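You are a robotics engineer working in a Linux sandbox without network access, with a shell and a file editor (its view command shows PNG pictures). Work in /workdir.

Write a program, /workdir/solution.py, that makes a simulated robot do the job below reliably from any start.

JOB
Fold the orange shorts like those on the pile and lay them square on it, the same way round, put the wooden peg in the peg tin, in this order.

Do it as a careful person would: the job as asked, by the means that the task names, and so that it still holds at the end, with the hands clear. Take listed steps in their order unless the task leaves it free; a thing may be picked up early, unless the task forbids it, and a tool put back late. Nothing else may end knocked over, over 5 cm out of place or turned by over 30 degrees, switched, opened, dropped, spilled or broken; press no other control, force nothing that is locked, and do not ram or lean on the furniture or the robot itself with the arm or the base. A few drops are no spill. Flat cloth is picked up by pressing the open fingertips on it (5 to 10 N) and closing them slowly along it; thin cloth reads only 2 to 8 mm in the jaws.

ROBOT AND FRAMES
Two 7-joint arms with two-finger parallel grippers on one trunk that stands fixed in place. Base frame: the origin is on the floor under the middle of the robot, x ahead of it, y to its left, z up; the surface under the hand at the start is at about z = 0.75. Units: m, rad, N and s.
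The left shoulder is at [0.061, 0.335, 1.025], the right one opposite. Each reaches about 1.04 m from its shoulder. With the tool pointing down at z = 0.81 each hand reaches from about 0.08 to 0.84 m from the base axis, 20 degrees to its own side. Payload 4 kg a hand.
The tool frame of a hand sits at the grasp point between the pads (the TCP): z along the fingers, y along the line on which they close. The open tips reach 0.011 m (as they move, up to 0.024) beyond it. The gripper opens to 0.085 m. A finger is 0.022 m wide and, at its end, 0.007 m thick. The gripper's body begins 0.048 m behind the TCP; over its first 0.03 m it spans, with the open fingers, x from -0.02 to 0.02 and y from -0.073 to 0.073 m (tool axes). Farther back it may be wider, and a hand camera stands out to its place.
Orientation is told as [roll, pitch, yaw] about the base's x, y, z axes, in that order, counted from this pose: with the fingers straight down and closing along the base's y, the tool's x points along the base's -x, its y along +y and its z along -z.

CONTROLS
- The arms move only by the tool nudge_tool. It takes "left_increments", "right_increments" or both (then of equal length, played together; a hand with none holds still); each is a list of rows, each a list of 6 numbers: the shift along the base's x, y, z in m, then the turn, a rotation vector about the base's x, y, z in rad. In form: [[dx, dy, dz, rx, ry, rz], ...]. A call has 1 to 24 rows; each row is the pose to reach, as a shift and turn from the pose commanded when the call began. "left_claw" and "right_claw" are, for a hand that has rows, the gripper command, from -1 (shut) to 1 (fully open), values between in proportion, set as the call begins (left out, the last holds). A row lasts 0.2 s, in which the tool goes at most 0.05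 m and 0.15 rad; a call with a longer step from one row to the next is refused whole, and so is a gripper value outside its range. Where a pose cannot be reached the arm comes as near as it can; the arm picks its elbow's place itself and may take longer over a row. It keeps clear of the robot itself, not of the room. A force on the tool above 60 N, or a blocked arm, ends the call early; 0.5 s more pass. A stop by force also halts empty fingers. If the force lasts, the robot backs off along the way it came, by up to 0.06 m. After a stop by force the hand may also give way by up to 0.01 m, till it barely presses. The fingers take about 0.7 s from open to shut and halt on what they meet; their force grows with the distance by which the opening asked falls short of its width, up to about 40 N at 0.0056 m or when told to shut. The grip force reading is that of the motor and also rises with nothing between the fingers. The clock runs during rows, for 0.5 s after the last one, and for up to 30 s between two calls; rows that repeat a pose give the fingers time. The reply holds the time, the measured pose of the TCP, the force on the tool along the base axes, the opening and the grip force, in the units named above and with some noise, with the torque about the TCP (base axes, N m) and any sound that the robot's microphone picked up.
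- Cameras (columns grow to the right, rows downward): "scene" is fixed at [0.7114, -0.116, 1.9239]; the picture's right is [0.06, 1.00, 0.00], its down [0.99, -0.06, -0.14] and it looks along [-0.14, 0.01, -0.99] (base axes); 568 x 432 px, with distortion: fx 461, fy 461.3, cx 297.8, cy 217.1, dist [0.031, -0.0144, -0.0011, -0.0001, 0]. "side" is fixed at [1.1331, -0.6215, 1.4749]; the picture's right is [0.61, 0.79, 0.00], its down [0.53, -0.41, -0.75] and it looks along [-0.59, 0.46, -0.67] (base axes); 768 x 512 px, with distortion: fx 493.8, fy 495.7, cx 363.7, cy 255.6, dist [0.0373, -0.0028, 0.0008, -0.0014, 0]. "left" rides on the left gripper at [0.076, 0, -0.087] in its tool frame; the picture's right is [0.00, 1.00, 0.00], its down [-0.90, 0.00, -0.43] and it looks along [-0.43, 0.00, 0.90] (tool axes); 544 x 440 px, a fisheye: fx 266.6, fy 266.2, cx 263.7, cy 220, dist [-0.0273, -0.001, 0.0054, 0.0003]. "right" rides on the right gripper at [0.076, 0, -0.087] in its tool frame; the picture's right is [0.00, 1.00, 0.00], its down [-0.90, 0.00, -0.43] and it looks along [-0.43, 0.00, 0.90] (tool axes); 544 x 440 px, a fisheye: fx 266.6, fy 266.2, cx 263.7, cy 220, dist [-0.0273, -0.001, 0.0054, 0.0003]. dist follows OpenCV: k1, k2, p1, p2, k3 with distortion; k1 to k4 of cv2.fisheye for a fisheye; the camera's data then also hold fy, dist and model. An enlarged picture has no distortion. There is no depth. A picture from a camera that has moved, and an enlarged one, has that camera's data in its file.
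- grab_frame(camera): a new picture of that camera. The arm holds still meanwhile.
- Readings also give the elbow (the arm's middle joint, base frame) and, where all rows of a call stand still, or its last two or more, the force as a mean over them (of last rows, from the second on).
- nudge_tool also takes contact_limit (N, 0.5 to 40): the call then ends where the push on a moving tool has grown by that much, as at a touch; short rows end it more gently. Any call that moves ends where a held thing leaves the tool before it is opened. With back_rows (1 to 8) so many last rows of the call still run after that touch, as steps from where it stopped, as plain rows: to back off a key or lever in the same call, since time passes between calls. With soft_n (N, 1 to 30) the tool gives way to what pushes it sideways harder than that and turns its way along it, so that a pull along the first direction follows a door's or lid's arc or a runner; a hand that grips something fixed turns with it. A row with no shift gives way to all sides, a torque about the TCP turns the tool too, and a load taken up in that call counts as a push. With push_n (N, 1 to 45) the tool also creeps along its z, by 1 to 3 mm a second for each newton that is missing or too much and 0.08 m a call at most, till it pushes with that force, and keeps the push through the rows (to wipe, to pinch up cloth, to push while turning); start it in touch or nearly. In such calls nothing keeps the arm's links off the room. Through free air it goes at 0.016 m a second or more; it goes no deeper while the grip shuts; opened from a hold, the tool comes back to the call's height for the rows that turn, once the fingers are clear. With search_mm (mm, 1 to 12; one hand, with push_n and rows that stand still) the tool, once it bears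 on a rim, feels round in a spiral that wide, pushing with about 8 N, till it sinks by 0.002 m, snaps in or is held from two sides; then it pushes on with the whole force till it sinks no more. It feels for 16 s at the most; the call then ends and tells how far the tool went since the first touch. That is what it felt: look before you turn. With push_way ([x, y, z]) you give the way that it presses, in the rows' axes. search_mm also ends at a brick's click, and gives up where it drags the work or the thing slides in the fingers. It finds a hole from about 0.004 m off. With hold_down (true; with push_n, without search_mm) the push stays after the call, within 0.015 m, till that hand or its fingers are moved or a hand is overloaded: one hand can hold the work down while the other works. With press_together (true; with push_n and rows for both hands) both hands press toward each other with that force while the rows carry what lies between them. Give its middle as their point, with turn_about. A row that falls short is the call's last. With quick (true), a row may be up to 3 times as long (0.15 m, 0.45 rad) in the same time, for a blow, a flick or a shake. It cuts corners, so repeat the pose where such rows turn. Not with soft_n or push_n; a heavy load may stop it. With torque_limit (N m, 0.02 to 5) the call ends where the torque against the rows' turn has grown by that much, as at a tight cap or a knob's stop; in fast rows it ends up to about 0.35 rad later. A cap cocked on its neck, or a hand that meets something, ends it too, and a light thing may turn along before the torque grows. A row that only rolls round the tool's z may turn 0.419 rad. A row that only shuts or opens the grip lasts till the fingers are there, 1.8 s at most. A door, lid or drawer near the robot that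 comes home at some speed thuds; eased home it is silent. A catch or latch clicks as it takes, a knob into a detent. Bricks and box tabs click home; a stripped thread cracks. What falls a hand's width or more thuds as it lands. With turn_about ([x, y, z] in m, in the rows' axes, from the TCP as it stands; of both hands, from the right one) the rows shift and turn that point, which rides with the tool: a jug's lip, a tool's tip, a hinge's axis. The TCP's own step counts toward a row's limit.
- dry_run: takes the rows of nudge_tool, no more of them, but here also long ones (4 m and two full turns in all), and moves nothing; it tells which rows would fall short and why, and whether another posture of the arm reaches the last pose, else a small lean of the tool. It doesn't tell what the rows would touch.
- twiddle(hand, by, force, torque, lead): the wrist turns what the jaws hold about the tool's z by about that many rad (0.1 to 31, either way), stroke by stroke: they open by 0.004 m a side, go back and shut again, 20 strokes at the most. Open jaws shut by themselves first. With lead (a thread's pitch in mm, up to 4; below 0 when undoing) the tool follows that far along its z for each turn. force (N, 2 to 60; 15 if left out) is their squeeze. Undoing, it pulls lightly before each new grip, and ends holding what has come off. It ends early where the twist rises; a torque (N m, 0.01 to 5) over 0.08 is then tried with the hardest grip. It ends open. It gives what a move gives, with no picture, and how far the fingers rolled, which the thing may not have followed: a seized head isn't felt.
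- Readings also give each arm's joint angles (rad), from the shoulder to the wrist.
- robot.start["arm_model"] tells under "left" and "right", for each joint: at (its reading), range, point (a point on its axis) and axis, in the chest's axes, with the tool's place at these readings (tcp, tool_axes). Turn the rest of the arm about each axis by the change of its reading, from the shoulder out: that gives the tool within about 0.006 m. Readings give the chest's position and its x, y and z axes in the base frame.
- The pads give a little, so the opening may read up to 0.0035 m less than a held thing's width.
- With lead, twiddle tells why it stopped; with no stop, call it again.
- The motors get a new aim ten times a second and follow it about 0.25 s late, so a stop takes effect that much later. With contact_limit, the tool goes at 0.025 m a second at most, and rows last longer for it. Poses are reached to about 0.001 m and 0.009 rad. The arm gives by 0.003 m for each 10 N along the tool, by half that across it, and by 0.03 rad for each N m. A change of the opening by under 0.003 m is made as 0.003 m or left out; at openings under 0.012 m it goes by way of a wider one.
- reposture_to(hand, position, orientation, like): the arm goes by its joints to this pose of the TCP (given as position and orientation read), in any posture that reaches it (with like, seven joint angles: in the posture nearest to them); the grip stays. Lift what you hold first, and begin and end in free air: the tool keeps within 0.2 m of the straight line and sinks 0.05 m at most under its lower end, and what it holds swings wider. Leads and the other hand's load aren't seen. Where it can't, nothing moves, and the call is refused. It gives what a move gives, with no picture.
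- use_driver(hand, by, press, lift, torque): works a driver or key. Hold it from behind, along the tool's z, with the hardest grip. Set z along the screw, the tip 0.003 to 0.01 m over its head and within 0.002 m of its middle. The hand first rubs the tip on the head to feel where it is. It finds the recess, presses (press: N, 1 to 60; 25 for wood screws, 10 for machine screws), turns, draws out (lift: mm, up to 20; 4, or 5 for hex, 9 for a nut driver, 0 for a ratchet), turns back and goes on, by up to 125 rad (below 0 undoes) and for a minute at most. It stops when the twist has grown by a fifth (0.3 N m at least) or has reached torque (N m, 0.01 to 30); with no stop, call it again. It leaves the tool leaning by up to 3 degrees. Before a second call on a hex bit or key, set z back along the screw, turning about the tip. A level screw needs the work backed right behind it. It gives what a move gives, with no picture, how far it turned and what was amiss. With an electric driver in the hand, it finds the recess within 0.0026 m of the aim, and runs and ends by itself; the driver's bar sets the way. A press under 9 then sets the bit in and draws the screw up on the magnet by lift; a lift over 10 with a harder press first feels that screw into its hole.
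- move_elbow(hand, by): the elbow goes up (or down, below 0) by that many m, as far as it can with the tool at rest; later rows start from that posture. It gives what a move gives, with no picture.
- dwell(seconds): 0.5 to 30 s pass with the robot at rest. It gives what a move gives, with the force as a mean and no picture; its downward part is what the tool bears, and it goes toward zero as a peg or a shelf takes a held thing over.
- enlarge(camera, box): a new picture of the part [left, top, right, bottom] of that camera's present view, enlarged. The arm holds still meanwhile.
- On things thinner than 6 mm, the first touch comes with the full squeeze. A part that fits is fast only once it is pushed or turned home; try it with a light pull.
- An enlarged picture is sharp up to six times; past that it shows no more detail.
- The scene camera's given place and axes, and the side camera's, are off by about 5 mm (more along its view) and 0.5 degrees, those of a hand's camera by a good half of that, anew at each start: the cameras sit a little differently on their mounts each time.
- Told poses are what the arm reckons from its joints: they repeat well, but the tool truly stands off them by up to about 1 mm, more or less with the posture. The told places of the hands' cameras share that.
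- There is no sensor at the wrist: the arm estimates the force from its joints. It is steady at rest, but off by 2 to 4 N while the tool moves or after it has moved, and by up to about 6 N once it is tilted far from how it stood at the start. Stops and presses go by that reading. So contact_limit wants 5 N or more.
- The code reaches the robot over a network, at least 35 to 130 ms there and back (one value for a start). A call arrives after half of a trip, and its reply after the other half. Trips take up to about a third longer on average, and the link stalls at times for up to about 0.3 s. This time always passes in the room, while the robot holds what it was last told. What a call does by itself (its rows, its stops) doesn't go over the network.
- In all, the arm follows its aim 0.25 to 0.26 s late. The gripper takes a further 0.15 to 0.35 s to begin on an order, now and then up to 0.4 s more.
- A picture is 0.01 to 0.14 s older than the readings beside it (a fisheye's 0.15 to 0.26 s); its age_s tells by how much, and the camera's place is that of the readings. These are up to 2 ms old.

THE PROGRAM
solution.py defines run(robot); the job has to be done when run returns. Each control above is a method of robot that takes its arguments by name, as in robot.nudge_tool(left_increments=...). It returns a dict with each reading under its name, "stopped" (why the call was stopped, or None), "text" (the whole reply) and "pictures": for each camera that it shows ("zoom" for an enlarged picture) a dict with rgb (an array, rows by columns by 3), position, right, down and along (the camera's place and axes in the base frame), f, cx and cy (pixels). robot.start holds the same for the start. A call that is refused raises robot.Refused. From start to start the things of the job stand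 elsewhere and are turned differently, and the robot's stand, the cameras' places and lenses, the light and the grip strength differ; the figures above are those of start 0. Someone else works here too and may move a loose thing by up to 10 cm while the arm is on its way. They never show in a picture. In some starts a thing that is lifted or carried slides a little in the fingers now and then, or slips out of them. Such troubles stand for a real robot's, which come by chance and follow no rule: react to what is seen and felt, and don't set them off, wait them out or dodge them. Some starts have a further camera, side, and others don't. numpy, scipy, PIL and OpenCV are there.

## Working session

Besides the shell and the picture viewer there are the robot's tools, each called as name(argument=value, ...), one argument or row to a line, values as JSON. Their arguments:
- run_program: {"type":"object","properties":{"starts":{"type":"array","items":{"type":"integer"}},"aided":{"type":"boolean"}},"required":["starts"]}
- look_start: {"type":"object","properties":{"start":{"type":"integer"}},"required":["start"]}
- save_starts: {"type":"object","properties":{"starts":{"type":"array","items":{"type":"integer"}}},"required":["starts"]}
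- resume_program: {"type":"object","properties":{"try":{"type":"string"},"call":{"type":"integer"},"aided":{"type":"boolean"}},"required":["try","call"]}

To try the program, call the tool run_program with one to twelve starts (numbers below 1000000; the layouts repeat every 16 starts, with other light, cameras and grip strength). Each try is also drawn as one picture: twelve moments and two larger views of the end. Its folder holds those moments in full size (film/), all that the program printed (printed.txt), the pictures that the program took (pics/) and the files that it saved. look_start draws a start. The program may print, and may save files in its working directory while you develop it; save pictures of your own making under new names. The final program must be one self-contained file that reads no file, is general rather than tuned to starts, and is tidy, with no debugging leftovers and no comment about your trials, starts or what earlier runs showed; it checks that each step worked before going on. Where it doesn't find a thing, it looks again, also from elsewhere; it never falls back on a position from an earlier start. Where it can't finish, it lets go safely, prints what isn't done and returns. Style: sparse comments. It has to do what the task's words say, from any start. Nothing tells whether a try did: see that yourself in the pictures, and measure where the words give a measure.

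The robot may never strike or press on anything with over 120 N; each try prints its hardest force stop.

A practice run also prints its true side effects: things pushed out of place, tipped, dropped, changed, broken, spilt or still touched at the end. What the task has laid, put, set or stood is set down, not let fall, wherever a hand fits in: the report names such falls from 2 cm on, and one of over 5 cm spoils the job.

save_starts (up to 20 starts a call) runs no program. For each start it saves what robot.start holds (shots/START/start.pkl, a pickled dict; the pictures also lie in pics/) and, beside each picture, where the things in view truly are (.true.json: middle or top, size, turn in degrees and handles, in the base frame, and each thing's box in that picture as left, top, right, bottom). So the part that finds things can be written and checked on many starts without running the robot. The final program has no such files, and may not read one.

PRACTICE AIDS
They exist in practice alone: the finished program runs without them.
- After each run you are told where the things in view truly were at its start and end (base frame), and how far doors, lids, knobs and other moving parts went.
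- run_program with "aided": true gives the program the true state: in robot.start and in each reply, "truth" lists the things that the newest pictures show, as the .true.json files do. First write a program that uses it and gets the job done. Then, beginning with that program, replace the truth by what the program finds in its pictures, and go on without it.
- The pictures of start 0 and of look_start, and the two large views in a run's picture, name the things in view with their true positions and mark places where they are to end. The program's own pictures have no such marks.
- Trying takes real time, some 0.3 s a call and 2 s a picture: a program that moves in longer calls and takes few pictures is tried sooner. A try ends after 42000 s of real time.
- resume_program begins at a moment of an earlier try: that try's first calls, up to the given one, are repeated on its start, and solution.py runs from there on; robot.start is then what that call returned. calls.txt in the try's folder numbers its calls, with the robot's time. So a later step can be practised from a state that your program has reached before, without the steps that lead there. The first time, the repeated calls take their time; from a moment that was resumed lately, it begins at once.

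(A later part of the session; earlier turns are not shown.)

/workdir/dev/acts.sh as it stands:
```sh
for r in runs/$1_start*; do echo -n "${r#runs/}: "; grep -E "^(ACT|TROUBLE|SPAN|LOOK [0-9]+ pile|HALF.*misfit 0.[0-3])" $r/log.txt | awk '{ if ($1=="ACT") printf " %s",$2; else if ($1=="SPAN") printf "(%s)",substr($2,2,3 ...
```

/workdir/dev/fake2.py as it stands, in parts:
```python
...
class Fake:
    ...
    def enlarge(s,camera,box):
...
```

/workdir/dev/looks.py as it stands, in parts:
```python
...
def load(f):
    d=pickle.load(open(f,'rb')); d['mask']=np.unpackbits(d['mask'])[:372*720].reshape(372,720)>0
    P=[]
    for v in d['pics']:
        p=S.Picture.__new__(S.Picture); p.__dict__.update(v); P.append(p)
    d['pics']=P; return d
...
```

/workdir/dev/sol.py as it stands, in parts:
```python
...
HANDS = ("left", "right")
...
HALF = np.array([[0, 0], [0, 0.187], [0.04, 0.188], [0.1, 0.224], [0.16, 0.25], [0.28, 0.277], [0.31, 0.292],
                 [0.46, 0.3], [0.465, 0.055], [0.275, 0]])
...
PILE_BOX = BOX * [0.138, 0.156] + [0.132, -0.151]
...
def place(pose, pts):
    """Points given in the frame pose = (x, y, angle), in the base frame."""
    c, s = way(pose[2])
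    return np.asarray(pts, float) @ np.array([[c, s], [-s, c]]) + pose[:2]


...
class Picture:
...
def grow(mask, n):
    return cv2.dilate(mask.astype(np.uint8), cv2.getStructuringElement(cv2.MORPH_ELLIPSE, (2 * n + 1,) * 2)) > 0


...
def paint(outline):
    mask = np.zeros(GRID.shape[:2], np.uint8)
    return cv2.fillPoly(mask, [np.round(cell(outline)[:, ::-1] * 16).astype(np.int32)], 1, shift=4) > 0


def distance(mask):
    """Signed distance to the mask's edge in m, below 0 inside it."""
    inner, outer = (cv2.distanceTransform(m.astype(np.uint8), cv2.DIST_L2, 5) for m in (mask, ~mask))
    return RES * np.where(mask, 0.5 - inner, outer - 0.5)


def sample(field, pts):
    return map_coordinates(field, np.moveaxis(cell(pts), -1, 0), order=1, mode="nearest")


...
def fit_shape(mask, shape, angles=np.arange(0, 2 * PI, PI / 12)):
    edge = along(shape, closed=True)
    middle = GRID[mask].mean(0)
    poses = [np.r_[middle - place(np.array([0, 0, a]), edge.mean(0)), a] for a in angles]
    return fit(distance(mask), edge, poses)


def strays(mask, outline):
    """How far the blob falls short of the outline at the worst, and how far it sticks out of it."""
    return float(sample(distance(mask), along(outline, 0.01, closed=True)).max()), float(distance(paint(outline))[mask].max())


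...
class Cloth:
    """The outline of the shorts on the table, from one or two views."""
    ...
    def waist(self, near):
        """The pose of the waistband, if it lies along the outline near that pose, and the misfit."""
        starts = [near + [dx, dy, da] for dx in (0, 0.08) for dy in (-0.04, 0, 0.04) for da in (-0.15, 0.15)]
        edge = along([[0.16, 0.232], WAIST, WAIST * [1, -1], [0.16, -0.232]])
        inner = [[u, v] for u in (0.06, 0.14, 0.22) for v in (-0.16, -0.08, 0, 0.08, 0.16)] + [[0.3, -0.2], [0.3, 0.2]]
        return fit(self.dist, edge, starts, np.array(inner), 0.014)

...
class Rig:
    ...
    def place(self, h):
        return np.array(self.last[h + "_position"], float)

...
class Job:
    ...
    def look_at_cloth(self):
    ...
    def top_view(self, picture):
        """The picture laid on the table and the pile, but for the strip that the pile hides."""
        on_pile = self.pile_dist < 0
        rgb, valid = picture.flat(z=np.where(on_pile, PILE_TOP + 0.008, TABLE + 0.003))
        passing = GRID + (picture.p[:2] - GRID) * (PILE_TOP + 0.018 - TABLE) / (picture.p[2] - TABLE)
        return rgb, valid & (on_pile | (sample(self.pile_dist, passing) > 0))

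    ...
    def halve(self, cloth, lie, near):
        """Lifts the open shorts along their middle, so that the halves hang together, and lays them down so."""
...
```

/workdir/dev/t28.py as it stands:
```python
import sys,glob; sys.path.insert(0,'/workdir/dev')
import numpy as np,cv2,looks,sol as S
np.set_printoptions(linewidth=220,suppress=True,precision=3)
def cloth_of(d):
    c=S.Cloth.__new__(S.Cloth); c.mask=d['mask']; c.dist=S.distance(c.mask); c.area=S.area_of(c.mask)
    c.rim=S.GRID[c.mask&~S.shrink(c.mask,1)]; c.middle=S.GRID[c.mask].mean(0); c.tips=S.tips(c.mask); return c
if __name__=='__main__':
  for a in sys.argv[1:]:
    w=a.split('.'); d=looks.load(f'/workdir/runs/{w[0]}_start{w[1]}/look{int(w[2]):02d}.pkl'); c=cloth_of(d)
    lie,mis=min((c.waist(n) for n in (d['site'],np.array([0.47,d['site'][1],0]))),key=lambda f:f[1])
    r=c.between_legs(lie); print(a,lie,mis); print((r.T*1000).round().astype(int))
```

```bash
cd /workdir; cat dev/parts/b_see.py; cat dev/build.py; ls runs
```

```text
class Picture:
    def __init__(self, pic):
        self.rgb = np.asarray(pic["rgb"])
        self.p = np.array(pic["position"], float)
        self.r = np.array([pic["right"], pic["down"], pic["along"]], float)
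        self.f = np.array([pic["f"], pic.get("fy", pic["f"])], float)
        self.c = np.array([pic["cx"], pic["cy"]], float)

    def flat(self, xy=GRID, z=TABLE):
        """The picture laid on the heights z, and where it shows them rather than the fingers."""
        v = ((np.dstack([xy, np.full(xy.shape[:2], z)]) - self.p) @ self.r.T).astype(np.float32)
        tan = v[..., :2] / np.maximum(v[..., 2:], 1e-3)
        uv = (tan * self.f + self.c).astype(np.float32)
        step = np.linalg.norm(xy[0, 1] - xy[0, 0]) * self.f[0] / (self.p[2] - np.min(z))
        rgb = cv2.GaussianBlur(self.rgb, (0, 0), 0.35 * step) if step > 1.5 else self.rgb
        rgb = cv2.remap(rgb, uv[..., 0], uv[..., 1], cv2.INTER_LINEAR)
        inside = ((uv > 1) & (uv < np.array(self.rgb.shape[1::-1]) - 2)).all(-1)
        across, down = np.abs(tan[..., 0]), tan[..., 1]
        fingers = (down > 0.7) | (down > 0.12) & (across > 0.27) & (across < 0.45 + 1.1 * down)
        return rgb, inside & ~fingers


def grow(mask, n):
    return cv2.dilate(mask.astype(np.uint8), cv2.getStructuringElement(cv2.MORPH_ELLIPSE, (2 * n + 1,) * 2)) > 0


def shrink(mask, n):
    return ~grow(~mask, n)


def area_of(mask):
    return mask.sum() * RES ** 2


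def blobs(mask):
    n, labels, stats, _ = cv2.connectedComponentsWithStats(mask.astype(np.uint8))
    return [labels == k + 1 for k in np.argsort(-stats[1:, 4])[:12]]


def solid(mask):
    """The largest blob, with its small holes filled."""
    if not mask.any():
        return mask
    mask = blobs(mask)[0]
    for hole in blobs(~mask)[1:]:
        if area_of(hole) < 0.001:
            mask |= hole
    return mask


def tint(rgb):
    """Colour against that of the wood, the brightest thing on the table: log red/green and log green/blue."""
    light = np.log(cv2.GaussianBlur(rgb.astype(np.float32), (0, 0), 0.6) + 4)
    rg, gb = light[..., 0] - light[..., 1], light[..., 1] - light[..., 2]
    shown = rgb[::4, ::4][rgb[::4, ::4, 1] > 30]
    bright = np.minimum(np.percentile(shown, 80, axis=0) if len(shown) else 255, [255, 200, 0])
    wood = (rgb >= 0.82 * bright).all(-1) & ~grow(rgb[..., 0] > CLIPPED, 1) & (gb > 0.22) & (rg > 0.03)
    if wood.sum() < 200:
        return rg - 0.2, gb - 0.38
    wood &= rg < np.percentile(rg[wood], 30) + 0.12
    return rg - np.median(rg[wood]), gb - np.median(gb[wood])


def is_orange(rgb):
    rg, gb = tint(rgb)
    least = np.where(rgb[..., 0] > CLIPPED, 0.045, 0.11)
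    return (rg - 0.6 * gb > least) & (rg > least - 0.02) & (gb > -0.14) & (rgb[..., 0] > 35)


def is_green(rgb):
    rg, gb = tint(rgb)
    return (rg < -0.16) & (gb > -0.2) & (rgb[..., 1] > 30) & (rgb[..., 0] < 225)


def is_blue(rgb):
    rg, gb = tint(rgb)
    return (rg + gb < -0.8) & (rgb[..., 2] > 40)


def agreed(views, test):
    """Where the colour test holds in every view that shows the place."""
    yes, no = np.zeros((2,) + GRID.shape[:2], bool)
    for rgb, valid in views:
        mask = test(rgb)
        yes |= mask & valid
        no |= ~mask & valid
    return grow(shrink(yes & ~no, 1), 1)


def cell(pts):
    return (np.asarray(pts) - ORIGIN) / RES


def paint(outline):
    mask = np.zeros(GRID.shape[:2], np.uint8)
    return cv2.fillPoly(mask, [np.round(cell(outline)[:, ::-1] * 16).astype(np.int32)], 1, shift=4) > 0


def distance(mask):
    """Signed distance to the mask's edge in m, below 0 inside it."""
    inner, outer = (cv2.distanceTransform(m.astype(np.uint8), cv2.DIST_L2, 5) for m in (mask, ~mask))
    return RES * np.where(mask, 0.5 - inner, outer - 0.5)


def sample(field, pts):
    return map_coordinates(field, np.moveaxis(cell(pts), -1, 0), order=1, mode="nearest")


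def placed(poses, pts):
    c, s = np.cos(poses[:, 2:]), np.sin(poses[:, 2:])
    return np.stack([poses[:, :1] + c * pts[:, 0] - s * pts[:, 1], poses[:, 1:2] + s * pts[:, 0] + c * pts[:, 1]], -1)


def fit(dist, edge, poses, inner=None, scale=0.01):
    """The pose that best lays the edge points on a blob's edge (and the inner ones inside it), and its misfit, 0 to 1."""
    poses = np.array(poses, float)
    pts = edge if inner is None else np.vstack([edge, inner])
    free = np.arange(len(pts)) >= len(edge)
    slopes = np.gradient(cv2.GaussianBlur(dist, (0, 0), 1.5), RES)
    for s in np.geomspace(4 * scale, scale, 14):
        p = placed(poses, pts)
        r = sample(dist, p)
        gx, gy = (sample(g, p) for g in slopes)
        arm = p - poses[:, None, :2]
        jac = np.stack([gx, gy, gy * arm[..., 0] - gx * arm[..., 1]], -1)
        w = np.where(free & (r < 0), 0, 1 / (1 + (r / s) ** 2) ** 2)
        normal = np.einsum("npi,np,npj->nij", jac, w, jac) + np.diag([0.05, 0.05, 0.005])
        poses -= np.linalg.solve(normal, np.einsum("npi,np->ni", jac, w * r)[..., None])[..., 0]
    r = sample(dist, placed(poses, pts))
    r = np.where(free, np.maximum(r, 0), r)
    misfit = (r * r / (r * r + scale * scale)).sum(1) / len(edge)
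    k = np.argmin(misfit)
    return np.r_[poses[k, :2], wrap(poses[k, 2])], float(misfit[k])


def fit_shape(mask, shape, angles=np.arange(0, 2 * PI, PI / 12)):
    edge = along(shape, closed=True)
    middle = GRID[mask].mean(0)
    poses = [np.r_[middle - place(np.array([0, 0, a]), edge.mean(0)), a] for a in angles]
    return fit(distance(mask), edge, poses)


def strays(mask, outline):
    """How far the blob falls short of the outline at the worst, and how far it sticks out of it."""
    return float(sample(distance(mask), along(outline, 0.01, closed=True)).max()), float(distance(paint(outline))[mask].max())


class Tip:
    """A corner of the cloth's outline; cover is the share of a disc around it that the cloth fills."""

    def __init__(self, p, inward, cover):
        self.p, self.inward, self.cover = p, inward, cover


def tips(mask, radius=0.04):
    n = int(radius / RES)
    i, j = np.mgrid[-n:n + 1, -n:n + 1]
    disc = (i * i + j * j <= n * n).astype(np.float32)
    disc /= disc.sum()
    rim = max(cv2.findContours(mask.astype(np.uint8), cv2.RETR_EXTERNAL, cv2.CHAIN_APPROX_NONE)[0], key=len)[:, 0]
    rim = rim[:, 1], rim[:, 0]
    cover, di, dj = (cv2.filter2D(mask.astype(np.float32), -1, disc * np.float32(w))[rim] for w in (1, i, j))
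    found = []
    for k in np.argsort(cover):
        if cover[k] > 0.47:
            break
        if all(norm(GRID[rim][k] - t.p) > radius for t in found):
            found.append(Tip(GRID[rim][k], unit([di[k], dj[k]]), float(cover[k])))
    return found


class Cloth:
    """The outline of the shorts on the table, from one or two views."""

    def __init__(self, views, within=None):
        seen = [is_orange(rgb) & valid for rgb, valid in views]
        anywhere = np.any(seen, 0) if within is None else np.any(seen, 0) & within
        dists = [distance(solid(grow(shrink(anywhere & (own | ~valid), 1), 1))) for own, (_, valid) in zip(seen, views)]
        self.dist = np.maximum(np.mean(dists, 0), np.max(dists, 0) - 0.002)
        self.mask = solid(self.dist < 0)
        self.area = area_of(self.mask)
        if self.area < 0.01:
            raise Trouble("the shorts are not in view")
        self.rim = GRID[self.mask & ~shrink(self.mask, 1)]
        self.middle = GRID[self.mask].mean(0)
        self.tips = tips(self.mask)

    def corner(self, near, outward, radius=0.06):
        """The point of the outline around near that juts out farthest."""
        gaps = np.linalg.norm(self.rim - near, axis=1)
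        rim = self.rim[gaps <= max(radius, gaps.min())]
        return Tip(rim[np.argmax(rim @ outward)], -outward, 0.25)

    def waist(self, near):
        """The pose of the waistband, if it lies along the outline near that pose, and the misfit."""
        starts = [near + [dx, dy, da] for dx in (0, 0.08) for dy in (-0.04, 0, 0.04) for da in (-0.15, 0.15)]
        edge = along([[0.16, 0.232], WAIST, WAIST * [1, -1], [0.16, -0.232]])
        inner = [[u, v] for u in (0.06, 0.14, 0.22) for v in (-0.16, -0.08, 0, 0.08, 0.16)] + [[0.3, -0.2], [0.3, 0.2]]
        return fit(self.dist, edge, starts, np.array(inner), 0.014)

    def between_legs(self, lie):
        """The bare table between the legs, from the crotch on, as rows of u, middle and width."""
        across = np.arange(-0.14, 0.14, 0.002)
        rows = []
        for u in np.arange(0.22, 0.52, 0.005):
            bare = sample(self.dist, place(lie, np.c_[np.full(len(across), u), across])) > 0
            if not bare.any():
                rows = []
                continue
            runs = np.cumsum(~bare)
            nearest = np.argmin(np.where(bare, np.abs(across - (rows[-1][1] if rows else 0)), 1))
            run = across[bare & (runs == runs[nearest])]
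            if run[0] == across[0] or run[-1] == across[-1]:
                break
            rows.append((u, run.mean(), run[-1] - run[0] + 0.002))
        return np.reshape(rows, (-1, 3))

    def slit(self, lie, near):
        """Middle and width of the gap between the legs where they are to be gripped, looked for around near."""
        across = near + np.arange(-0.08, 0.08, 0.002)
        bare = across[sample(self.dist, place(lie, np.c_[np.full(len(across), LEG_GRIP), across])) > 0]
        return bare.mean() if len(bare) else near, 0.002 * len(bare)


def box_of(pts):
    """Middle, length, width and direction of the tightest rectangle around the points."""
    middle, (a, b), angle = cv2.minAreaRect(np.float32(pts * 1000))
    return np.array(middle) / 1000, max(a, b) / 1000, min(a, b) / 1000, np.radians(angle) + (PI / 2 if a < b else 0)


def patch(middle, half, res):
    steps = np.arange(-half, half, res)
    return middle[:2] + np.stack(np.meshgrid(steps, steps, indexing="ij"), -1)


def shift_between(a, b, most=25):
    """By how many cells the detail of picture a has moved in picture b; None if that is unclear."""
    a, b = (np.log(rgb[..., 1].astype(np.float32) + 10) for rgb in (a, b))
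    a, b = (cv2.GaussianBlur(v, (0, 0), 1) - cv2.GaussianBlur(v, (0, 0), 3) for v in (a, b))
    match = cv2.matchTemplate(b, a[most:-most, most:-most], cv2.TM_CCOEFF_NORMED)
    peak = np.array(np.unravel_index(np.argmax(match), match.shape))
    rivals = match.copy()
    rivals[max(peak[0] - 4, 0):peak[0] + 5, max(peak[1] - 4, 0):peak[1] + 5] = 0
    log("MATCH %.2f rival %.2f" % (match.max(), rivals.max()), peak - most)  #D
    return peak - most if match.max() > max(0.3, rivals.max() + 0.03) else None


def peg_shapes(picture, middle, half):
    """Peg-sized spots of sharp detail on the soft grain of the wood: (score, middle, direction)."""
    xy = patch(middle, half, 0.001)
    rgb, valid = picture.flat(xy, TABLE + 0.007)
    valid &= ~grow(shrink(is_orange(rgb) | is_blue(rgb) | is_green(rgb), 4), 14)
    light = np.log(rgb[..., 1].astype(np.float32) + 10)
    sharp = np.abs(cv2.GaussianBlur(light, (0, 0), 0.8) - cv2.GaussianBlur(light, (0, 0), 2.0))
    sharp = cv2.GaussianBlur(sharp, (0, 0), 2.0) * shrink(valid, 6)
    if not sharp.any():
        return []
    floor = np.median(sharp[sharp > 0])
    found = []
    for blob in blobs(shrink(grow(sharp > 3 * floor, 3), 3)):
        core = blob & (sharp > 0.4 * np.percentile(sharp[blob], 95))
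        centre, length, width, angle = box_of(xy[core])
        score = float(sharp[core].mean() / floor)
        if score > 13 and 0.055 < length < 0.1 and 0.008 < width < 0.04:
            found.append((score, centre, angle))
    return found


def tin_in(picture, xy=GRID):
    rgb, valid = picture.flat(xy, TABLE + 0.028)
    for blob in blobs(grow(is_blue(rgb) & valid & (xy[..., 0] > 0.22), 1)):
        middle, length, width, angle = box_of(xy[blob])
        if 0.085 < length < 0.125 and 0.06 < width < 0.1:
            return np.r_[middle, angle]
    return None


def peg_in(picture, tin):
    """The pose of the peg if it shows against the tin, and whether it lies within its walls."""
    xy = patch(tin, 0.07, 0.001)
    rgb, _ = picture.flat(xy, TABLE + 0.02)
    rg, gb = tint(rgb)
    room = (TIN[0] - np.abs(local(tin, xy))).min(-1)
    wood = grow(shrink((rg + gb > -0.52) & (room > 0.001), 2), 2)
    for blob in blobs(wood):
        middle, length, width, angle = box_of(xy[blob])
        if length > 0.04 and room[blob].max() > 0.015:
            log("  blob %.3f %.3f room %.4f" % (length, width, room[blob].min()))  #D
            return np.r_[middle, angle], length > 0.055 and room[blob].min() > 0.003
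    return None, False
import sys,re,glob
src=''.join(open(f).read() for f in sorted(glob.glob('/workdir/dev/parts/*.py')))
open('/workdir/dev/sol.py','w').write(src)
if 'final' in sys.argv:
    src=''.join(l for l in src.splitlines(True) if not l.rstrip().endswith('#D'))
    src=re.sub(r'\n{4,}','\n\n\n',src).rstrip()+'\n'
if 'dry' in sys.argv:
    src="import sys\nsys.path.insert(0,'/workdir/dev')\nfrom dry import run\n"
open('/workdir/solution.py','w').write(src)
print(len(src.splitlines()),'lines')
002_start9
003_start0
004_start0
005_start6
006_start2
006_start4
006_start9
007_start0
007_start1
007_start10
007_start13
007_start14
007_start3
007_start4
007_start7
008_start1
008_start10
008_start11
008_start5
008_start6
008_start7
008_start8
008_start9
009_start0
009_start1
009_start10
009_start11
009_start13
009_start2
009_start3
009_start4
009_start6
009_start7
009_start8
009_start9
010_start4
011_start11
012_start0
012_start1
012_start10
012_start11
012_start2
012_start3
012_start4
012_start5
012_start6
012_start7
012_start8
012_start9
013_start0
013_start2
013_start6
013_start9
014_start1
014_start11
014_start12
014_start2
014_start6
014_start7
015_start12
015_start13
015_start14
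015_start15
015_start16
015_start17
015_start18
015_start19
015_start20
015_start21
015_start22
015_start23
016_start12
016_start14
016_start15
016_start16
016_start17
016_start18
016_start20
016_start21
016_start22
016_start24
016_start25
016_start26
017_start27
017_start29
017_start32
017_start33
017_start35
017_start36
017_start37
017_start38
017_start39
017_start40
017_start41
017_start42
021_start5000
021_start5011
021_start5013
021_start5014
021_start5020
021_start5022
021_start5024
021_start5028
021_start5039
021_start5043
021_start5044
021_start5051
022_start5011
022_start5013
022_start5014
022_start5020
023_start5013
023_start5020
024_start5000
024_start5001
024_start5011
024_start5013
024_start5014
024_start5020
024_start5022
024_start5024
024_start5025
024_start5028
024_start5031
024_start5034
025_start49
025_start50
025_start5000
025_start5011
025_start5014
025_start5020
025_start5024
025_start5034
025_start52
025_start55
025_start56
025_start58
```

```bash
cd /workdir; cat dev/t32.py; python3 dev/t32.py 025 | head -60; nproc; free -g | head -2; df -h /workdir | tail -1
```

```text
import sys,re; sys.path.insert(0,'/workdir/dev')
import numpy as np,pairs,looks,sol as S,pickle
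from t28 import cloth_of
np.set_printoptions(linewidth=200,suppress=True,precision=3)
R=[]
for run in sys.argv[1].split(','):
    for h in pairs.halves(run):
        if h['m'][0]>0.4 or len(h['held'])<2: continue
        G=[np.array(x.split(),float) for x in re.findall(r'\[([^\]]*)\]',h['at'])]
        l,r=G[-2:]
        if len(l)!=6: continue
        d=looks.load(f"{h['run']}/look{h['k']:02d}.pkl"); c=cloth_of(d)
        v=G[1][1] if len(G)==4 else float(re.search(r'\] (\S+) gap',h['at']).group(1)); u=G[1][0] if len(G)==4 else 0.395
        w=G[1][2] if len(G)==4 else float(re.findall(r'width (\S+)\nACT halve',open(h['run']+'/log.txt').read())[[x['k'] for x in pairs.halves(run) if x['run']==h['run']].index(h['k'])])
        d2=looks.load(f"{h['run']}/look{h['k']+1:02d}.pkl"); c2=cloth_of(d2)
        lie,mis=S.fit_shape(c2.mask,S.HALF,d2['half_site'][2]+np.array([-0.2,0,0.2]))
        cr=S.sample(c2.dist,S.place(lie,np.array([[0.02,0],[0.12,0],[0.2,0],[0.27,0],[0.44,0.048]])))
        bulge=(cr[0]+cr[4])/2-cr[1:4].mean()
        H=[list(map(float,x.split()[1:3])) for x in h['held'][:2]]
        R.append([int(run),int(h['run'].split('start')[1]),h['k'],u,v,w,np.hypot(*l[4:]),np.hypot(*r[4:]),*H[0],*H[1],h['m'][1],bulge])
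R=np.array(R); np.save('/tmp/R.npy',R)
for r in R[np.argsort(R[:,-1])]: print('%03d %4d.%02d u %.3f v %6.3f w %.3f lean %.1f %.1f held %4.1f %4.1f ridge %4.1f %4.1f short %.3f bulge %6.3f'%tuple(r))
print(np.corrcoef(R[:,3:].T)[-1]); print(np.corrcoef(R[:,3:].T)[6])
025 5034.13 u 0.395 v  0.014 w 0.008 lean 0.9 0.3 held  6.7  4.3 ridge  5.9  4.3 short 0.028 bulge -0.035
025   50.06 u 0.395 v  0.005 w 0.006 lean 0.5 0.2 held  5.9  6.9 ridge  5.3  6.3 short 0.018 bulge -0.033
025 5014.06 u 0.395 v  0.013 w 0.000 lean 0.9 0.4 held  6.4  4.5 ridge  4.8  4.5 short 0.021 bulge -0.030
025 5034.06 u 0.395 v  0.015 w 0.000 lean 0.9 0.3 held  6.7  5.9 ridge  5.1  5.1 short 0.024 bulge -0.029
025 5014.13 u 0.395 v  0.026 w 0.006 lean 0.9 0.4 held  5.3  3.6 ridge  5.3  3.6 short 0.019 bulge -0.028
025   56.15 u 0.395 v -0.020 w 0.024 lean 0.1 0.4 held  6.5  4.0 ridge  6.1  4.0 short 0.016 bulge -0.025
025   56.07 u 0.395 v  0.010 w 0.000 lean 0.3 0.5 held  7.2  6.1 ridge  6.1  4.0 short 0.016 bulge -0.024
025   55.32 u 0.395 v  0.022 w 0.006 lean 0.6 0.5 held  6.0  8.4 ridge  5.6  4.0 short 0.019 bulge -0.022
025   56.23 u 0.395 v  0.013 w 0.016 lean 0.4 0.6 held  7.2  7.6 ridge  6.5  4.0 short 0.016 bulge -0.022
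025 5020.20 u 0.395 v -0.009 w 0.010 lean 0.6 0.2 held  6.4  4.4 ridge  5.2  4.4 short 0.020 bulge -0.020
025 5020.08 u 0.395 v -0.007 w 0.010 lean 0.7 0.2 held  6.4  4.4 ridge  5.2  3.6 short 0.005 bulge -0.018
025   50.12 u 0.395 v -0.014 w 0.010 lean 0.1 0.0 held  6.3  3.6 ridge  6.3  3.6 short 0.015 bulge -0.017
025 5020.27 u 0.395 v  0.014 w 0.006 lean 0.8 0.2 held  8.0  4.0 ridge  8.0  4.0 short 0.012 bulge -0.016
025   55.15 u 0.395 v  0.000 w 0.020 lean 0.6 0.4 held  7.9  7.2 ridge  7.9  6.0 short 0.018 bulge -0.015
025   55.08 u 0.395 v  0.020 w 0.010 lean 0.6 0.5 held  6.5  8.9 ridge  6.5  6.7 short 0.014 bulge -0.014
025   50.20 u 0.395 v  0.014 w 0.008 lean 0.3 0.1 held  5.0  4.0 ridge  4.3  3.6 short 0.008 bulge -0.013
025   49.18 u 0.395 v -0.016 w 0.012 lean 0.0 0.3 held  4.8  4.3 ridge  4.8  4.3 short 0.005 bulge -0.013
025 5011.06 u 0.395 v  0.006 w 0.000 lean 0.3 0.4 held  8.1  3.9 ridge  8.1  3.9 short 0.005 bulge -0.013
025   52.21 u 0.395 v -0.016 w 0.020 lean 0.2 0.4 held  4.8 10.3 ridge  4.8  4.1 short 0.012 bulge -0.012
025 5024.06 u 0.395 v  0.015 w 0.004 lean 0.5 0.2 held  8.0  3.9 ridge  7.1  3.9 short 0.004 bulge -0.012
025 5034.18 u 0.395 v  0.003 w 0.012 lean 0.9 0.2 held  6.5  6.5 ridge  5.9  4.3 short 0.003 bulge -0.011
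025   58.07 u 0.395 v  0.008 w 0.004 lean 0.9 0.2 held  7.7  5.8 ridge  7.7  4.8 short 0.007 bulge -0.010
025 5000.07 u 0.395 v  0.016 w 0.008 lean 0.4 0.7 held  7.6  4.0 ridge  7.6  4.0 short 0.009 bulge -0.010
025 5014.24 u 0.395 v -0.003 w 0.004 lean 0.9 0.4 held  5.9  4.5 ridge  5.3  4.5 short 0.014 bulge -0.005
[ 0.    -0.232  0.124 -0.19  -0.028  0.113  0.023  0.315 -0.123 -0.767  1.   ]
[ 0.     0.052  0.316 -0.023  0.359 -0.158  1.    -0.078  0.502  0.132  0.023]
2
               total        used        free      shared  buff/cache   available
Mem:               3           0           3           0           0           3
/dev/vda        252G  9.0G   73G  12% /
```

```bash
cd /workdir; bash dev/acts.sh 025; ls runs/025_start55 runs/025_start55/pics | head -80; head -30 runs/025_start55/calls.txt
```

```text
025_start49:  strip ends(.59) ends(.41) ends(.57) strip strip strip ends(.53) ends(.43) ends(.61) strip strip ends(.62) ends T ends(.61) waist(.35) wipe halve [0.17 0.005 0.022] pile <-0.006> T
025_start50:  strip strip ends(.64) waist(.35) wipe halve [0.29 0.018 0.030] strip ends(.62) ends(.69) waist(.35) wipe halve [0.13 0.015 0.017] pile <0.003> strip ends(.65) ends(.69) waist(.35) wipe halve [0.13 0.008 0.023] pile <0.000>
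025_start5000:  strip strip ends(.56) ends(.63) waist(.30) wipe halve [0.12 0.009 0.011] pile <-0.006>
025_start5011:  strip strip ends(.61) waist(.35) wipe halve [0.17 0.005 0.020] pile <-0.000>
025_start5014:  strip strip ends(.57) waist(.35) wipe halve [0.24 0.021 0.018] pile <0.009> strip ends(.61) waist(.31) wipe halve [0.27 0.019 0.020] strip [0.31 0.096 0.007] strip strip ends(.50) strip strip ends T ends(.61) waist(.35) wipe halve [0.20 0.014 0.020] pile <-0.004>
025_start5020:  strip T strip ends(.56) ends(.44) ends(.61) waist(.35) wipe halve [0.11 0.005 0.022] pile <0.005> strip ends(.64) ends(.58) ends(.62) strip ends(.58) ends(.65) waist(.35) wipe halve [0.17 0.020 0.010] pile <0.008> strip ends(.64) waist(.35) wipe halve [0.13 0.012 0.012] pile <-0.001>
025_start5024:  strip strip ends(.60) waist(.35) wipe halve [0.11 0.004 0.012] pile <-0.007>
025_start5034:  strip strip ends(.59) waist(.35) wipe halve [0.23 0.024 0.012] pile <0.012> strip ends(.65) waist(.35) wipe halve [0.29 0.028 0.011] strip ends(.59) waist(.35) wipe halve [0.13 0.003 0.014] pile <-0.004> T
025_start52:  strip strip ends T strip strip ends(.59) ends(.46) ends(.54) strip ends(.60) ends(.63) ends(.57) strip ends(.59) ends T ends(.59) strip ends(.69) waist(.35) wipe halve [0.14 0.012 0.008] pile <-0.005>
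025_start55:  strip strip strip ends(.60) ends(.66) waist(.35) wipe halve [0.15 0.014 0.013] pile <0.055> strip ends(.59) ends(.61) waist(.31) halve [0.17 0.018 0.009] pile <0.030> strip ends(.62) T ends(.63) ends(.42) strip ends(.55) ends(.48) ends(.54) strip T strip strip ends(.62) waist(.35) wipe halve [0.21 0.019 0.018] pile <0.005>
025_start56:  strip strip ends(.60) ends(.65) waist(.35) wipe halve [0.19 0.016 0.028] pile <0.007> strip ends(.69) waist(.35) wipe wipe halve [0.20 0.016 0.020] pile <0.009> strip ends(.65) waist(.35) wipe wipe halve [0.20 0.016 0.019] pile <0.004>
025_start58:  strip strip strip ends(.58) waist(.35) wipe halve [0.14 0.007 0.024] pile <-0.005> T
runs/025_start55:
align_left.png
align_right.png
calls.txt
film
film.png
log.txt
look01.pkl
look02.pkl
look03.pkl
look04.pkl
look05.pkl
look06.pkl
look07.pkl
look08.pkl
look09.pkl
look10.pkl
look11.pkl
look12.pkl
look13.pkl
look14.pkl
look15.pkl
look16.pkl
look17.pkl
look18.pkl
look19.pkl
look20.pkl
look21.pkl
look22.pkl
look23.pkl
look24.pkl
look25.pkl
look26.pkl
look27.pkl
look28.pkl
look29.pkl
look30.pkl
look31.pkl
look32.pkl
look33.pkl
look34.pkl
pics
printed.txt
solution.py

runs/025_start55/pics:
000_left.json
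000_left.png
000_right.json
000_right.png
000_scene.json
000_scene.png
000_side.json
000_side.png
006_zoom.json
006_zoom.png
008_zoom.json
008_zoom.png
010_zoom.json
010_zoom.png
012_zoom.json
012_zoom.png
013_zoom.json
013_zoom.png
015_zoom.json
015_zoom.png
017_zoom.json
017_zoom.png
019_zoom.json
019_zoom.png
021_zoom.json
021_zoom.png
023_zoom.json
023_zoom.png
024_zoom.json
024_zoom.png
025_zoom.json
025_zoom.png
026_zoom.json
026_zoom.png
1 9.5 s reposture_to
2 15.7 s reposture_to
3 18.1 s nudge_tool
4 18.2 s enlarge
5 20.6 s nudge_tool
6 20.8 s enlarge
7 20.9 s enlarge
8 22.5 s nudge_tool
9 22.6 s enlarge
10 22.8 s enlarge
11 25.7 s nudge_tool
12 25.8 s enlarge
13 25.9 s enlarge
14 30.7 s nudge_tool
15 30.8 s enlarge
16 30.9 s enlarge
17 34.7 s nudge_tool
18 34.8 s enlarge
19 35.0 s enlarge
20 35.2 s enlarge
21 35.4 s enlarge
22 39.7 s nudge_tool
23 42.5 s nudge_tool
24 43.3 s nudge_tool
25 45.5 s nudge_tool
26 50.0 s nudge_tool
27 54.0 s nudge_tool
28 57.2 s nudge_tool
29 59.4 s nudge_tool
30 61.0 s nudge_tool
```

```bash
cd /workdir; cat dev/t28.py | head -30; cat dev/looks.py | head -40; cat dev/snaps.py; sed -n 1,200p runs/025_start5034/log.txt | grep -n -A42 "LOOK 5 " | cut -c1-220; cat runs/025_start5034/pics/000_left.json; ls runs/025_start5034/pics | head -8
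```

```text
import sys,glob; sys.path.insert(0,'/workdir/dev')
import numpy as np,cv2,looks,sol as S
np.set_printoptions(linewidth=220,suppress=True,precision=3)
def cloth_of(d):
    c=S.Cloth.__new__(S.Cloth); c.mask=d['mask']; c.dist=S.distance(c.mask); c.area=S.area_of(c.mask)
    c.rim=S.GRID[c.mask&~S.shrink(c.mask,1)]; c.middle=S.GRID[c.mask].mean(0); c.tips=S.tips(c.mask); return c
if __name__=='__main__':
  for a in sys.argv[1:]:
    w=a.split('.'); d=looks.load(f'/workdir/runs/{w[0]}_start{w[1]}/look{int(w[2]):02d}.pkl'); c=cloth_of(d)
    lie,mis=min((c.waist(n) for n in (d['site'],np.array([0.47,d['site'][1],0]))),key=lambda f:f[1])
    r=c.between_legs(lie); print(a,lie,mis); print((r.T*1000).round().astype(int))
import sys,glob,pickle,re; sys.path.insert(0,'/workdir/dev')
import numpy as np,cv2
import sol as S
def load(f):
    d=pickle.load(open(f,'rb')); d['mask']=np.unpackbits(d['mask'])[:372*720].reshape(372,720)>0
    P=[]
    for v in d['pics']:
        p=S.Picture.__new__(S.Picture); p.__dict__.update(v); P.append(p)
    d['pics']=P; return d
def acts(run):
    out={};k=0
    for l in open(f'/workdir/runs/{run}/log.txt'):
        if l.startswith('LOOK'): k=int(l.split()[1]); out[k]=[]
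        elif k and l.startswith(('TROUBLE','SPAN','ACT')):
            w=l.split(); out[k].append(w[1] if w[0]=='SPAN' else 'T:'+w[2][:5]+w[3][:4] if w[0]=='TROUBLE' and len(w)>3 else ' '.join(w[1:3]) if w[0]=='ACT' else w[0][:4]+(w[1][:2] if w[0] in('PULL','STRIP') else ''))
    return out
def tile(f,size=300,half=0.42,text=''):
    d=load(f); m=d['mask']; pts=S.GRID[m]; c=(pts.min(0)+pts.max(0))/2; res=2*half/size
    xy=c+np.stack(np.meshgrid((np.arange(size)-size/2)*res,(np.arange(size)-size/2)*res,indexing='ij'),-1)
    p=d['pics'][0 if c[1]>0 or len(d['pics'])<2 else 1]; im=np.ascontiguousarray(p.flat(xy,0.753)[0][...,::-1])
    px=lambda q:(int((q[1]-c[1])/res+size/2),int((q[0]-c[0])/res+size/2))
    t=d['truth']
    if t:
        for n,q in zip('HhwW',t['own_corners']): cv2.circle(im,px(q),2,(255,255,255),-1); cv2.putText(im,n,px(q),0,0.4,(0,0,0),1)
        text='%.2f '%t['lies_open']+text
    cv2.putText(im,text,(2,12),0,0.42,(0,0,0),3); cv2.putText(im,text,(2,12),0,0.42,(255,255,0),1)
    return im
if __name__=='__main__':
    size,cols,lo,hi=map(int,sys.argv[1:5]); rows=[]
    for run in sys.argv[5:]:
        A=acts(run); ims=[tile(f,size,text='%s.%d '%(run.split('start')[1],k+1)+' '.join(A.get(k+1,[]))) for k,f in enumerate(sorted(glob.glob(f'/workdir/runs/{run}/look*.pkl'))) if lo<=k+1<=hi]
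        ims+=[np.zeros((size,size,3),np.uint8)]*(-len(ims)%cols)
        rows+=[np.hstack(ims[i:i+cols]) for i in range(0,len(ims),cols)]
    cv2.imwrite('/tmp/s.png',np.vstack(rows))
import sys,glob,json,cv2,numpy as np
# snaps.py run cols size starts...
run,cols,size=sys.argv[1],int(sys.argv[2]),int(sys.argv[3]); ims=[]
for s in sys.argv[4:]:
    s,_,sel=s.partition(':')
    fs=[f for f in sorted(glob.glob(f'/workdir/runs/{run}_start{s}/pics/*_s*.png')) if not f.split('/')[-1].startswith('000')]
    if sel: fs=[fs[int(i)] for i in sel.split(',') if int(i)<len(fs)]
    for f in fs:
        im=cv2.imread(f); hsv=cv2.cvtColor(cv2.GaussianBlur(im,(0,0),1.5),cv2.COLOR_BGR2HSV)
        c=np.log(cv2.GaussianBlur(im,(0,0),1.5).astype(float)+4); m=((c[...,2]-c[...,1])>0.45)&(im[...,2]>70)
        n,l,st,ce=cv2.connectedComponentsWithStats(m.astype(np.uint8))
        k=[k for k in 1+np.argsort(-st[1:,4])][:4]
        H,W=im.shape[:2]
        k=max(k,key=lambda k:st[k,4]*np.exp(-((ce[k][0]-W/2)**2+(ce[k][1]-H/2)**2)/150**2)) if k else 0
        x,y=ce[k]; r=120
        M=np.array([[size/2/r,0,size/2-x*size/2/r],[0,size/2/r,size/2-y*size/2/r]])
        t=cv2.warpAffine(im,M,(size,size),flags=cv2.INTER_CUBIC); cv2.putText(t,s+' '+f.split('/')[-1][:-4],(2,12),0,0.45,(255,255,0),1); ims.append(t)
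ims+=[ims[0]*0]*(-len(ims)%cols); cv2.imwrite('/tmp/s.png',np.vstack([np.hstack(ims[i:i+cols]) for i in range(0,len(ims),cols)]))
80:LOOK 5 area 0.203 ([[0.854, -0.211, 0.758], [0.805, 0.236, 0.764], [0.358, 0.098, 0.753], [0.396, -0.273, 0.76]], [0.379, -0.09, 0.752], 0.82, 0.786)
81-WAIST [ 0.374 -0.079  0.111] misfit 0.10 (array([ 0.28 , -0.023,  0.004]), array([ 0.455, -0.019,  0.128]))
82-SLIT -0.021 -> -0.021 width 0.102
83-ACT wipe -1 -0.021 0.102
84-  n18  3s t163.4 l 0.450 0.549 1.120 w85.3 F2 q-0.6,0.3 r 0.778 -0.137 0.821 w19.7 F1 q0.2,1.2
85-  n1 c 10s t165.8 l 0.450 0.549 1.120 w85.3 F2 q-0.6,0.3 r 0.777 -0.137 0.777 w19.7 F4 q0.2,1.2
86-  n1 p 7s t166.6 l 0.450 0.549 1.120 w85.3 F2 q-0.6,0.3 r 0.777 -0.137 0.777 w19.7 F6 q0.2,1.2
87-  n7 p 21s t168.5 l 0.450 0.549 1.120 w85.3 F2 q-0.6,0.3 r 0.768 -0.043 0.777 w20.0 F7 q0.4,1.2
88-  n2  8s t169.4 l 0.450 0.549 1.120 w85.3 F2 q-0.6,0.3 r 0.766 -0.042 0.852 w19.7 F2 q0.4,1.2
89-  n11  3s t173.0 l 0.529 0.105 1.260 w85.3 F3 q0.4,0.4 r 0.531 -0.175 1.259 w85.3 F2 q0.3,0.3
90-LOOK 6 area 0.195 ([[0.856, -0.1, 0.757], [0.805, 0.236, 0.764], [0.358, 0.098, 0.753], [0.423, -0.276, 0.76]], [0.379, -0.092, 0.752], 0.79, 0.786)
91-WAIST [ 0.38  -0.086  0.16 ] misfit 0.17 (array([0.415, 0.019, 0.004]), array([0.465, 0.017, 0.2  ]))
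92-SLIT 0.015 -> 0.015 width 0.000
93-ACT halve
94-  at [0.018 0.004] 0.015 gap 0.180 [ 0.39 -0.08  0.77  3.3   0.89  0.14] [ 0.77 -0.01  0.76  3.3   0.3   0.05]
95-  n14  4s t178.4 l 0.390 -0.081 0.813 w75.3 F3 q1.6,0.9 r 0.767 -0.009 0.809 w85.3 F2 q0.4,1.2
96-  n1 c 11s t181.1 l 0.390 -0.081 0.771 w75.6 F5 q1.5,1.0 r 0.768 -0.008 0.766 w85.3 F1 q0.4,1.2 stopped in row 1 (left hand): the force on the tool changed by as much as was asked; the commanded pose now lies on the r
97-  n1 p 7s t181.9 l 0.393 -0.080 0.770 w75.9 F7 q1.5,1.0 r 0.770 -0.008 0.765 w85.3 F2 q0.4,1.2
98-  n2 p 44s t185.2 l 0.399 -0.080 0.776 w6.7 F22 q1.5,1.0 r 0.773 -0.006 0.778 w5.9 F11 q0.4,1.2
99-HELD 6.7 5.9
100-  n4  22s t186.5 l 0.397 -0.079 0.834 w5.1 F4 q1.6,0.9 r 0.769 -0.008 0.835 w5.1 F1 q0.4,1.2
101-RIDGE 5.1 5.1
102-  n22  95s t192.3 l 0.549 0.109 1.120 w5.1 F3 q0.1,0.7 r 0.771 -0.196 1.119 w5.1 F2 q0.2,0.8
103-  n11  45s t195.1 l 0.838 0.079 1.060 w5.1 F3 q0.1,1.0 r 0.676 -0.261 1.062 w5.1 F4 q0.1,0.8
104-  n19  91s t200.0 l 0.612 0.187 0.791 w5.1 F3 q-0.4,1.0 r 0.450 -0.155 0.789 w5.1 F3 q1.4,0.8
105-  n1  19s t201.3 l 0.612 0.187 0.791 w40.0 F3 q-0.4,1.0 r 0.450 -0.156 0.789 w40.5 F3 q1.4,0.8
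106-  n6  15s t204.0 l 0.565 0.215 0.900 w40.0 F3 q-0.6,0.6 r 0.403 -0.128 0.899 w40.5 F1 q1.8,0.6
107-  n16  3s t207.8 l 0.530 0.105 1.260 w85.3 F3 q0.2,0.5 r 0.530 -0.176 1.260 w84.8 F2 q0.8,0.4
108-LOOK 7 area 0.110 ([[0.607, -0.316, 0.752], [0.629, -0.314, 0.767], [0.765, 0.139, 0.772], [0.77, 0.129, 0.756]], [0.611, 0.211, 0.773], 0.44, 0.794)
109-HALF [ 0.616  0.223 -2.121] misfit 0.23 short 0.024 out 0.012 off [-0.015  0.009]
110-ACT pile
111-  n11  3s t212.0 l 0.450 0.548 1.120 w85.3 F1 q-1.0,0.4 r 0.408 -0.532 1.155 w84.8 F1 q0.3,0.2
112-PILE [ 0.384 -0.309 -0.281] 0.03
113-  n17  4s t217.0 l 0.503 -0.015 0.817 w70.5 F2 q0.3,0.9 r 0.679 -0.130 0.817 w69.9 F0 q0.5,1.2
114-  n1 c 18s t219.5 l 0.504 -0.018 0.772 w70.5 F3 q0.3,1.0 r 0.679 -0.129 0.772 w69.9 F4 q0.5,1.2
115-  n1 p 13s t220.2 l 0.504 -0.018 0.770 w70.7 F6 q0.3,1.0 r 0.678 -0.130 0.771 w70.5 F4 q0.5,1.2
116-  n2 p 138s t225.9 l 0.505 -0.020 0.778 w7.6 F11 q0.3,0.9 r 0.679 -0.131 0.778 w7.3 F10 q0.5,1.2
117-HELD 7.6 7.3
118-  n4  58s t228.1 l 0.503 -0.019 0.839 w6.5 F2 q0.3,0.9 r 0.678 -0.130 0.841 w6.7 F2 q0.5,1.1
119-RIDGE 6.5 6.7
120-  n9  63s t230.5 l 0.554 0.025 1.100 w5.9 F4 q0.1,0.7 r 0.627 -0.174 1.099 w6.7 F2 q0.4,0.8
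121-  n12  85s t233.8 l 0.623 -0.418 1.091 w5.9 F3 q0.7,1.1 r 0.559 -0.619 1.093 w6.7 F3 q-0.3,0.8
122-  n18  149s t238.4 l 0.395 -0.344 0.832 w5.9 F3 q1.0,1.0 r 0.331 -0.545 0.831 w6.5 F1 q-0.6,0.5
{"position": [0.3892, 0.2805, 1.1857], "right": [0.0003, 1.0, -0.0], "down": [0.9023, -0.0002, 0.4311], "along": [0.4311, -0.0002, -0.9023], "f": 266.6, "cx": 263.7, "cy": 220.0, "fy": 266.2, "dist": [-0.0273, -0.001, 0.0054, 0.0003], "model": "fisheye", "age_s": 0.191}000_left.json
000_left.png
000_right.json
000_right.png
000_scene.json
000_scene.png
000_side.json
000_side.png
```

```bash
cd /workdir; for r in runs/025_start*; do echo $r $(ls $r/pics | grep -c 000_side.png); done; sed -n 85,125p runs/025_start5034/calls.txt; cat /tmp/ed.py
```

```text
runs/025_start49 1
runs/025_start50 1
runs/025_start5000 1
runs/025_start5011 1
runs/025_start5014 1
runs/025_start5020 1
runs/025_start5024 1
runs/025_start5034 1
runs/025_start52 1
runs/025_start55 1
runs/025_start56 1
runs/025_start58 1
85 173.0 s enlarge
86 173.1 s enlarge
87 173.3 s enlarge
88 173.4 s enlarge
89 178.4 s nudge_tool
90 181.1 s nudge_tool
91 181.9 s nudge_tool
92 185.2 s nudge_tool
93 186.5 s nudge_tool
94 192.3 s nudge_tool
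95 195.1 s nudge_tool
96 200.0 s nudge_tool
97 201.3 s nudge_tool
98 204.0 s nudge_tool
99 207.8 s nudge_tool
100 207.8 s enlarge
101 207.9 s enlarge
102 208.2 s enlarge
103 208.2 s enlarge
104 212.0 s nudge_tool
105 212.0 s enlarge
106 217.0 s nudge_tool
107 219.5 s nudge_tool
108 220.2 s nudge_tool
109 225.9 s nudge_tool
110 228.1 s nudge_tool
111 230.5 s nudge_tool
112 233.8 s nudge_tool
113 238.4 s nudge_tool
114 239.7 s nudge_tool
115 241.5 s nudge_tool
116 247.1 s nudge_tool
117 247.1 s enlarge
118 250.9 s nudge_tool
119 250.9 s enlarge
120 254.7 s nudge_tool
121 254.8 s enlarge
122 254.8 s enlarge
123 255.1 s enlarge
124 255.2 s enlarge
125 260.2 s nudge_tool
import re
def sub(f,a,b,n=1):
    s=open(f).read(); assert s.count(a)==n,(f,a,s.count(a)); open(f,'w').write(s.replace(a,b))
def between(f,a,b,new):
    s=open(f).read(); i=s.index(a); j=s.index(b,i); open(f,'w').write(s[:i]+new+s[j:])
A,B,C,D,X=['/workdir/dev/parts/'+n for n in ('a_geom.py','b_see.py','c_rig.py','d_job.py','x_dev.py')]
```

```bash
cd /workdir; cat > dev/harness.py <<'EOF'


# ---- experiment harness ----
import json
SNAP = [0]
def lens_of(cam):
    d = json.load(open(RUN + "/pics/000_%s.json" % cam)); d["rgb"] = cv2.imread(RUN + "/pics/000_%s.png" % cam)
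    return d
def snap(rig, tag, p=None, r=0.26, cams=("side", "scene", "left", "right")):
    if p is None:
        p = (rig.place("left") + rig.place("right")) / 2 - [0, 0, 0.05]
    SNAP[0] += 1
    for cam in cams:
        if cam in HANDS:
            rgb = rig.robot.enlarge(camera=cam, box=[124, 60, 404, 340])["pictures"]["zoom"]["rgb"]
        else:
            d = lens_of(cam); v = np.array([d["right"], d["down"], d["along"]]) @ (p - d["position"])
            c = d["f"] * v[:2] / v[2] + [d["cx"], d["cy"]]; k = d["f"] * r / v[2]
            size = np.array(d["rgb"].shape[1::-1]); c = np.clip(c, k, size - 1 - k)
            rgb = rig.robot.enlarge(camera=cam, box=[int(b) for b in np.r_[c - k, c + k]])["pictures"]["zoom"]["rgb"]
        cv2.imwrite("snap%02d_%s_%s.png" % (SNAP[0], tag, cam), np.asarray(rgb)[..., ::-1])
def restore(robot, k):
    d = pickle.load(open(RUN + "/look%02d.pkl" % k, "rb"))
    class R:
        def __getattr__(self, n): return getattr(robot, n)
    r = R(); r.start = dict(robot.start); r.start["pictures"] = {h: lens_of(h) for h in HANDS}
    job = Job(r)
    for n in ("pile", "tin", "peg", "site", "half_site", "moves", "left_at"): setattr(job, n, d[n])
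    job.pile_dist = distance(paint(place(job.pile, PILE_BOX))) - 0.004
    job.rig.camera_off = d["off"]
    P = []
    for v in d["pics"]:
        p = Picture.__new__(Picture); p.__dict__.update(v); P.append(p)
    mask = np.unpackbits(d["mask"])[:372 * 720].reshape(372, 720) > 0
    return job, Cloth([job.top_view(p) for p in P], grow(mask, 20))
def measure_half(job):
    cloth = job.look_at_cloth()
    lie, misfit = fit_shape(cloth.mask, HALF, job.half_site[2] + np.array([-0.2, 0, 0.2]))
    short, out = strays(cloth.mask, place(lie, HALF))
    cr = sample(cloth.dist, place(lie, np.array([[0.02, 0], [0.12, 0], [0.2, 0], [0.27, 0], [0.44, 0.048]])))
    print("RESULT misfit %.2f short %.3f out %.3f bulge %.3f" % (misfit, short, out, (cr[0] + cr[4]) / 2 - cr[1:4].mean()), (1000 * cr).round())
    return cloth, lie
EOF
cat > dev/exp.py <<'EOF'
import sys,subprocess
# exp.py run look file [NAME=value ...]
subprocess.run(['python3','/workdir/dev/build.py'],stdout=subprocess.DEVNULL)
src=open('/workdir/dev/sol.py').read()+'\nRUN="/workdir/runs/%s"\nLOOK=%s\n'%(sys.argv[1],sys.argv[2])+open('/workdir/dev/harness.py').read()+open(sys.argv[3]).read()+'\n'+'\n'.join(sys.argv[4:])+'\n'
compile(src,'x','exec'); open('/workdir/solution.py','w').write(src)
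EOF
cat > dev/v1.py <<'EOF'
NEAR = 0.0
def run(robot):
    job, cloth = restore(robot, LOOK); rig = job.rig
    lie, misfit = min((cloth.waist(near) for near in (job.site, np.array([0.47, job.site[1], 0]))), key=lambda f: f[1])
    go, n = rig.go, [0]
    def go2(goals, *a, **k):
        r = go(goals, *a, **k); n[0] += 1
        if n[0] in (3, 4, 5, 6): snap(rig, "go%d" % n[0])
        return r
    rig.go = go2
    job.slits = [0, 0]
    job.halve(cloth, lie, NEAR)
    measure_half(job)
EOF
python3 dev/exp.py 025_start5034 6 dev/v1.py NEAR=0.015
```

```text
(no output)
```

resume_program(
  try="025_start5034",
  call=88,
  aided=true,
)

```text
start 5034: the program crashed; ended at 195 s after 11 calls; force stops 0; side effects: walk shorts is still touched; picture: runs/026_start5034/film.png
truly, at the start (base frame, m): orange walking shorts middle [0.487, -0.124, 0.782], its own corners (two of the hem, then the upper outer ends) [[0.542, -0.144, 0.751], [0.525, -0.015, 0.751], [0.407, -0.003, 0.752], [0.391, -0.154, 0.753]], the middle of its top edge [0.462, -0.047, 0.752], 18% lying open; wooden peg middle [0.481, 0.279, 0.755], turned 61.0 degrees; peg tin top [0.346, 0.193, 0.754], turned -119.0 degrees; peg tin middle [0.346, 0.193, 0.765], turned -119.0 degrees
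truly, at the end (base frame, m): orange walking shorts middle [0.676, -0.054, 1.005], its own corners (two of the hem, then the upper outer ends) [[0.783, -0.268, 0.876], [0.837, -0.236, 0.886], [0.552, 0.136, 0.957], [0.53, 0.117, 0.934]], the middle of its top edge [0.543, 0.117, 1.118], 13% lying open; wooden peg middle [0.481, 0.279, 0.755], turned 61.0 degrees; peg tin top [0.346, 0.193, 0.754], turned -119.0 degrees; peg tin middle [0.346, 0.193, 0.765], turned -119.0 degrees
Traceback (most recent call last):
  File "solution.py", line 1337, in run
    job.halve(cloth, lie, NEAR)
    ~~~~~~~~~^^^^^^^^^^^^^^^^^^
  File "solution.py", line 1114, in halve
    self.lay_half(waist[0])
    ~~~~~~~~~~~~~^^^^^^^^^^
  File "solution.py", line 1122, in lay_half
    self.carry([np.r_[now[:2], 0.95, now[3], span], np.r_[now[:2], 1.1, now[3], span], np.r_[0.66, now[1], 1.12, 2.2, span]])
    ~~~~~~~~~~^^^^^^^^^^^^^^^^^^^^^^^^^^^^^^^^^^^^^^^^^^^^^^^^^^^^^^^^^^^^^^^^^^^^^^^^^^^^^^^^^^^^^^^^^^^^^^^^^^^^^^^^^^^^^^^
  File "solution.py", line 960, in carry
    self.rig.go(ways, **options)
    ~~~~~~~~~~~^^^^^^^^^^^^^^^^^
  File "solution.py", line 1333, in go2
    if n[0] in (3, 4, 5, 6): snap(rig, "go%d" % n[0])
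                             ~~~~^^^^^^^^^^^^^^^^^^^^
  File "solution.py", line 1303, in snap
    rgb = rig.robot.enlarge(camera=cam, box=[int(b) for b in np.r_[c - k, c + k]])["pictures"]["zoom"]["rgb"]
          ~~~~~~~~~~~~~~~~~^^^^^^^^^^^^^^^^^^^^^^^^^^^^^^^^^^^^^^^^^^^^^^^^^^^^^^^
Refused: -79 is not a number from 0 to 512
```

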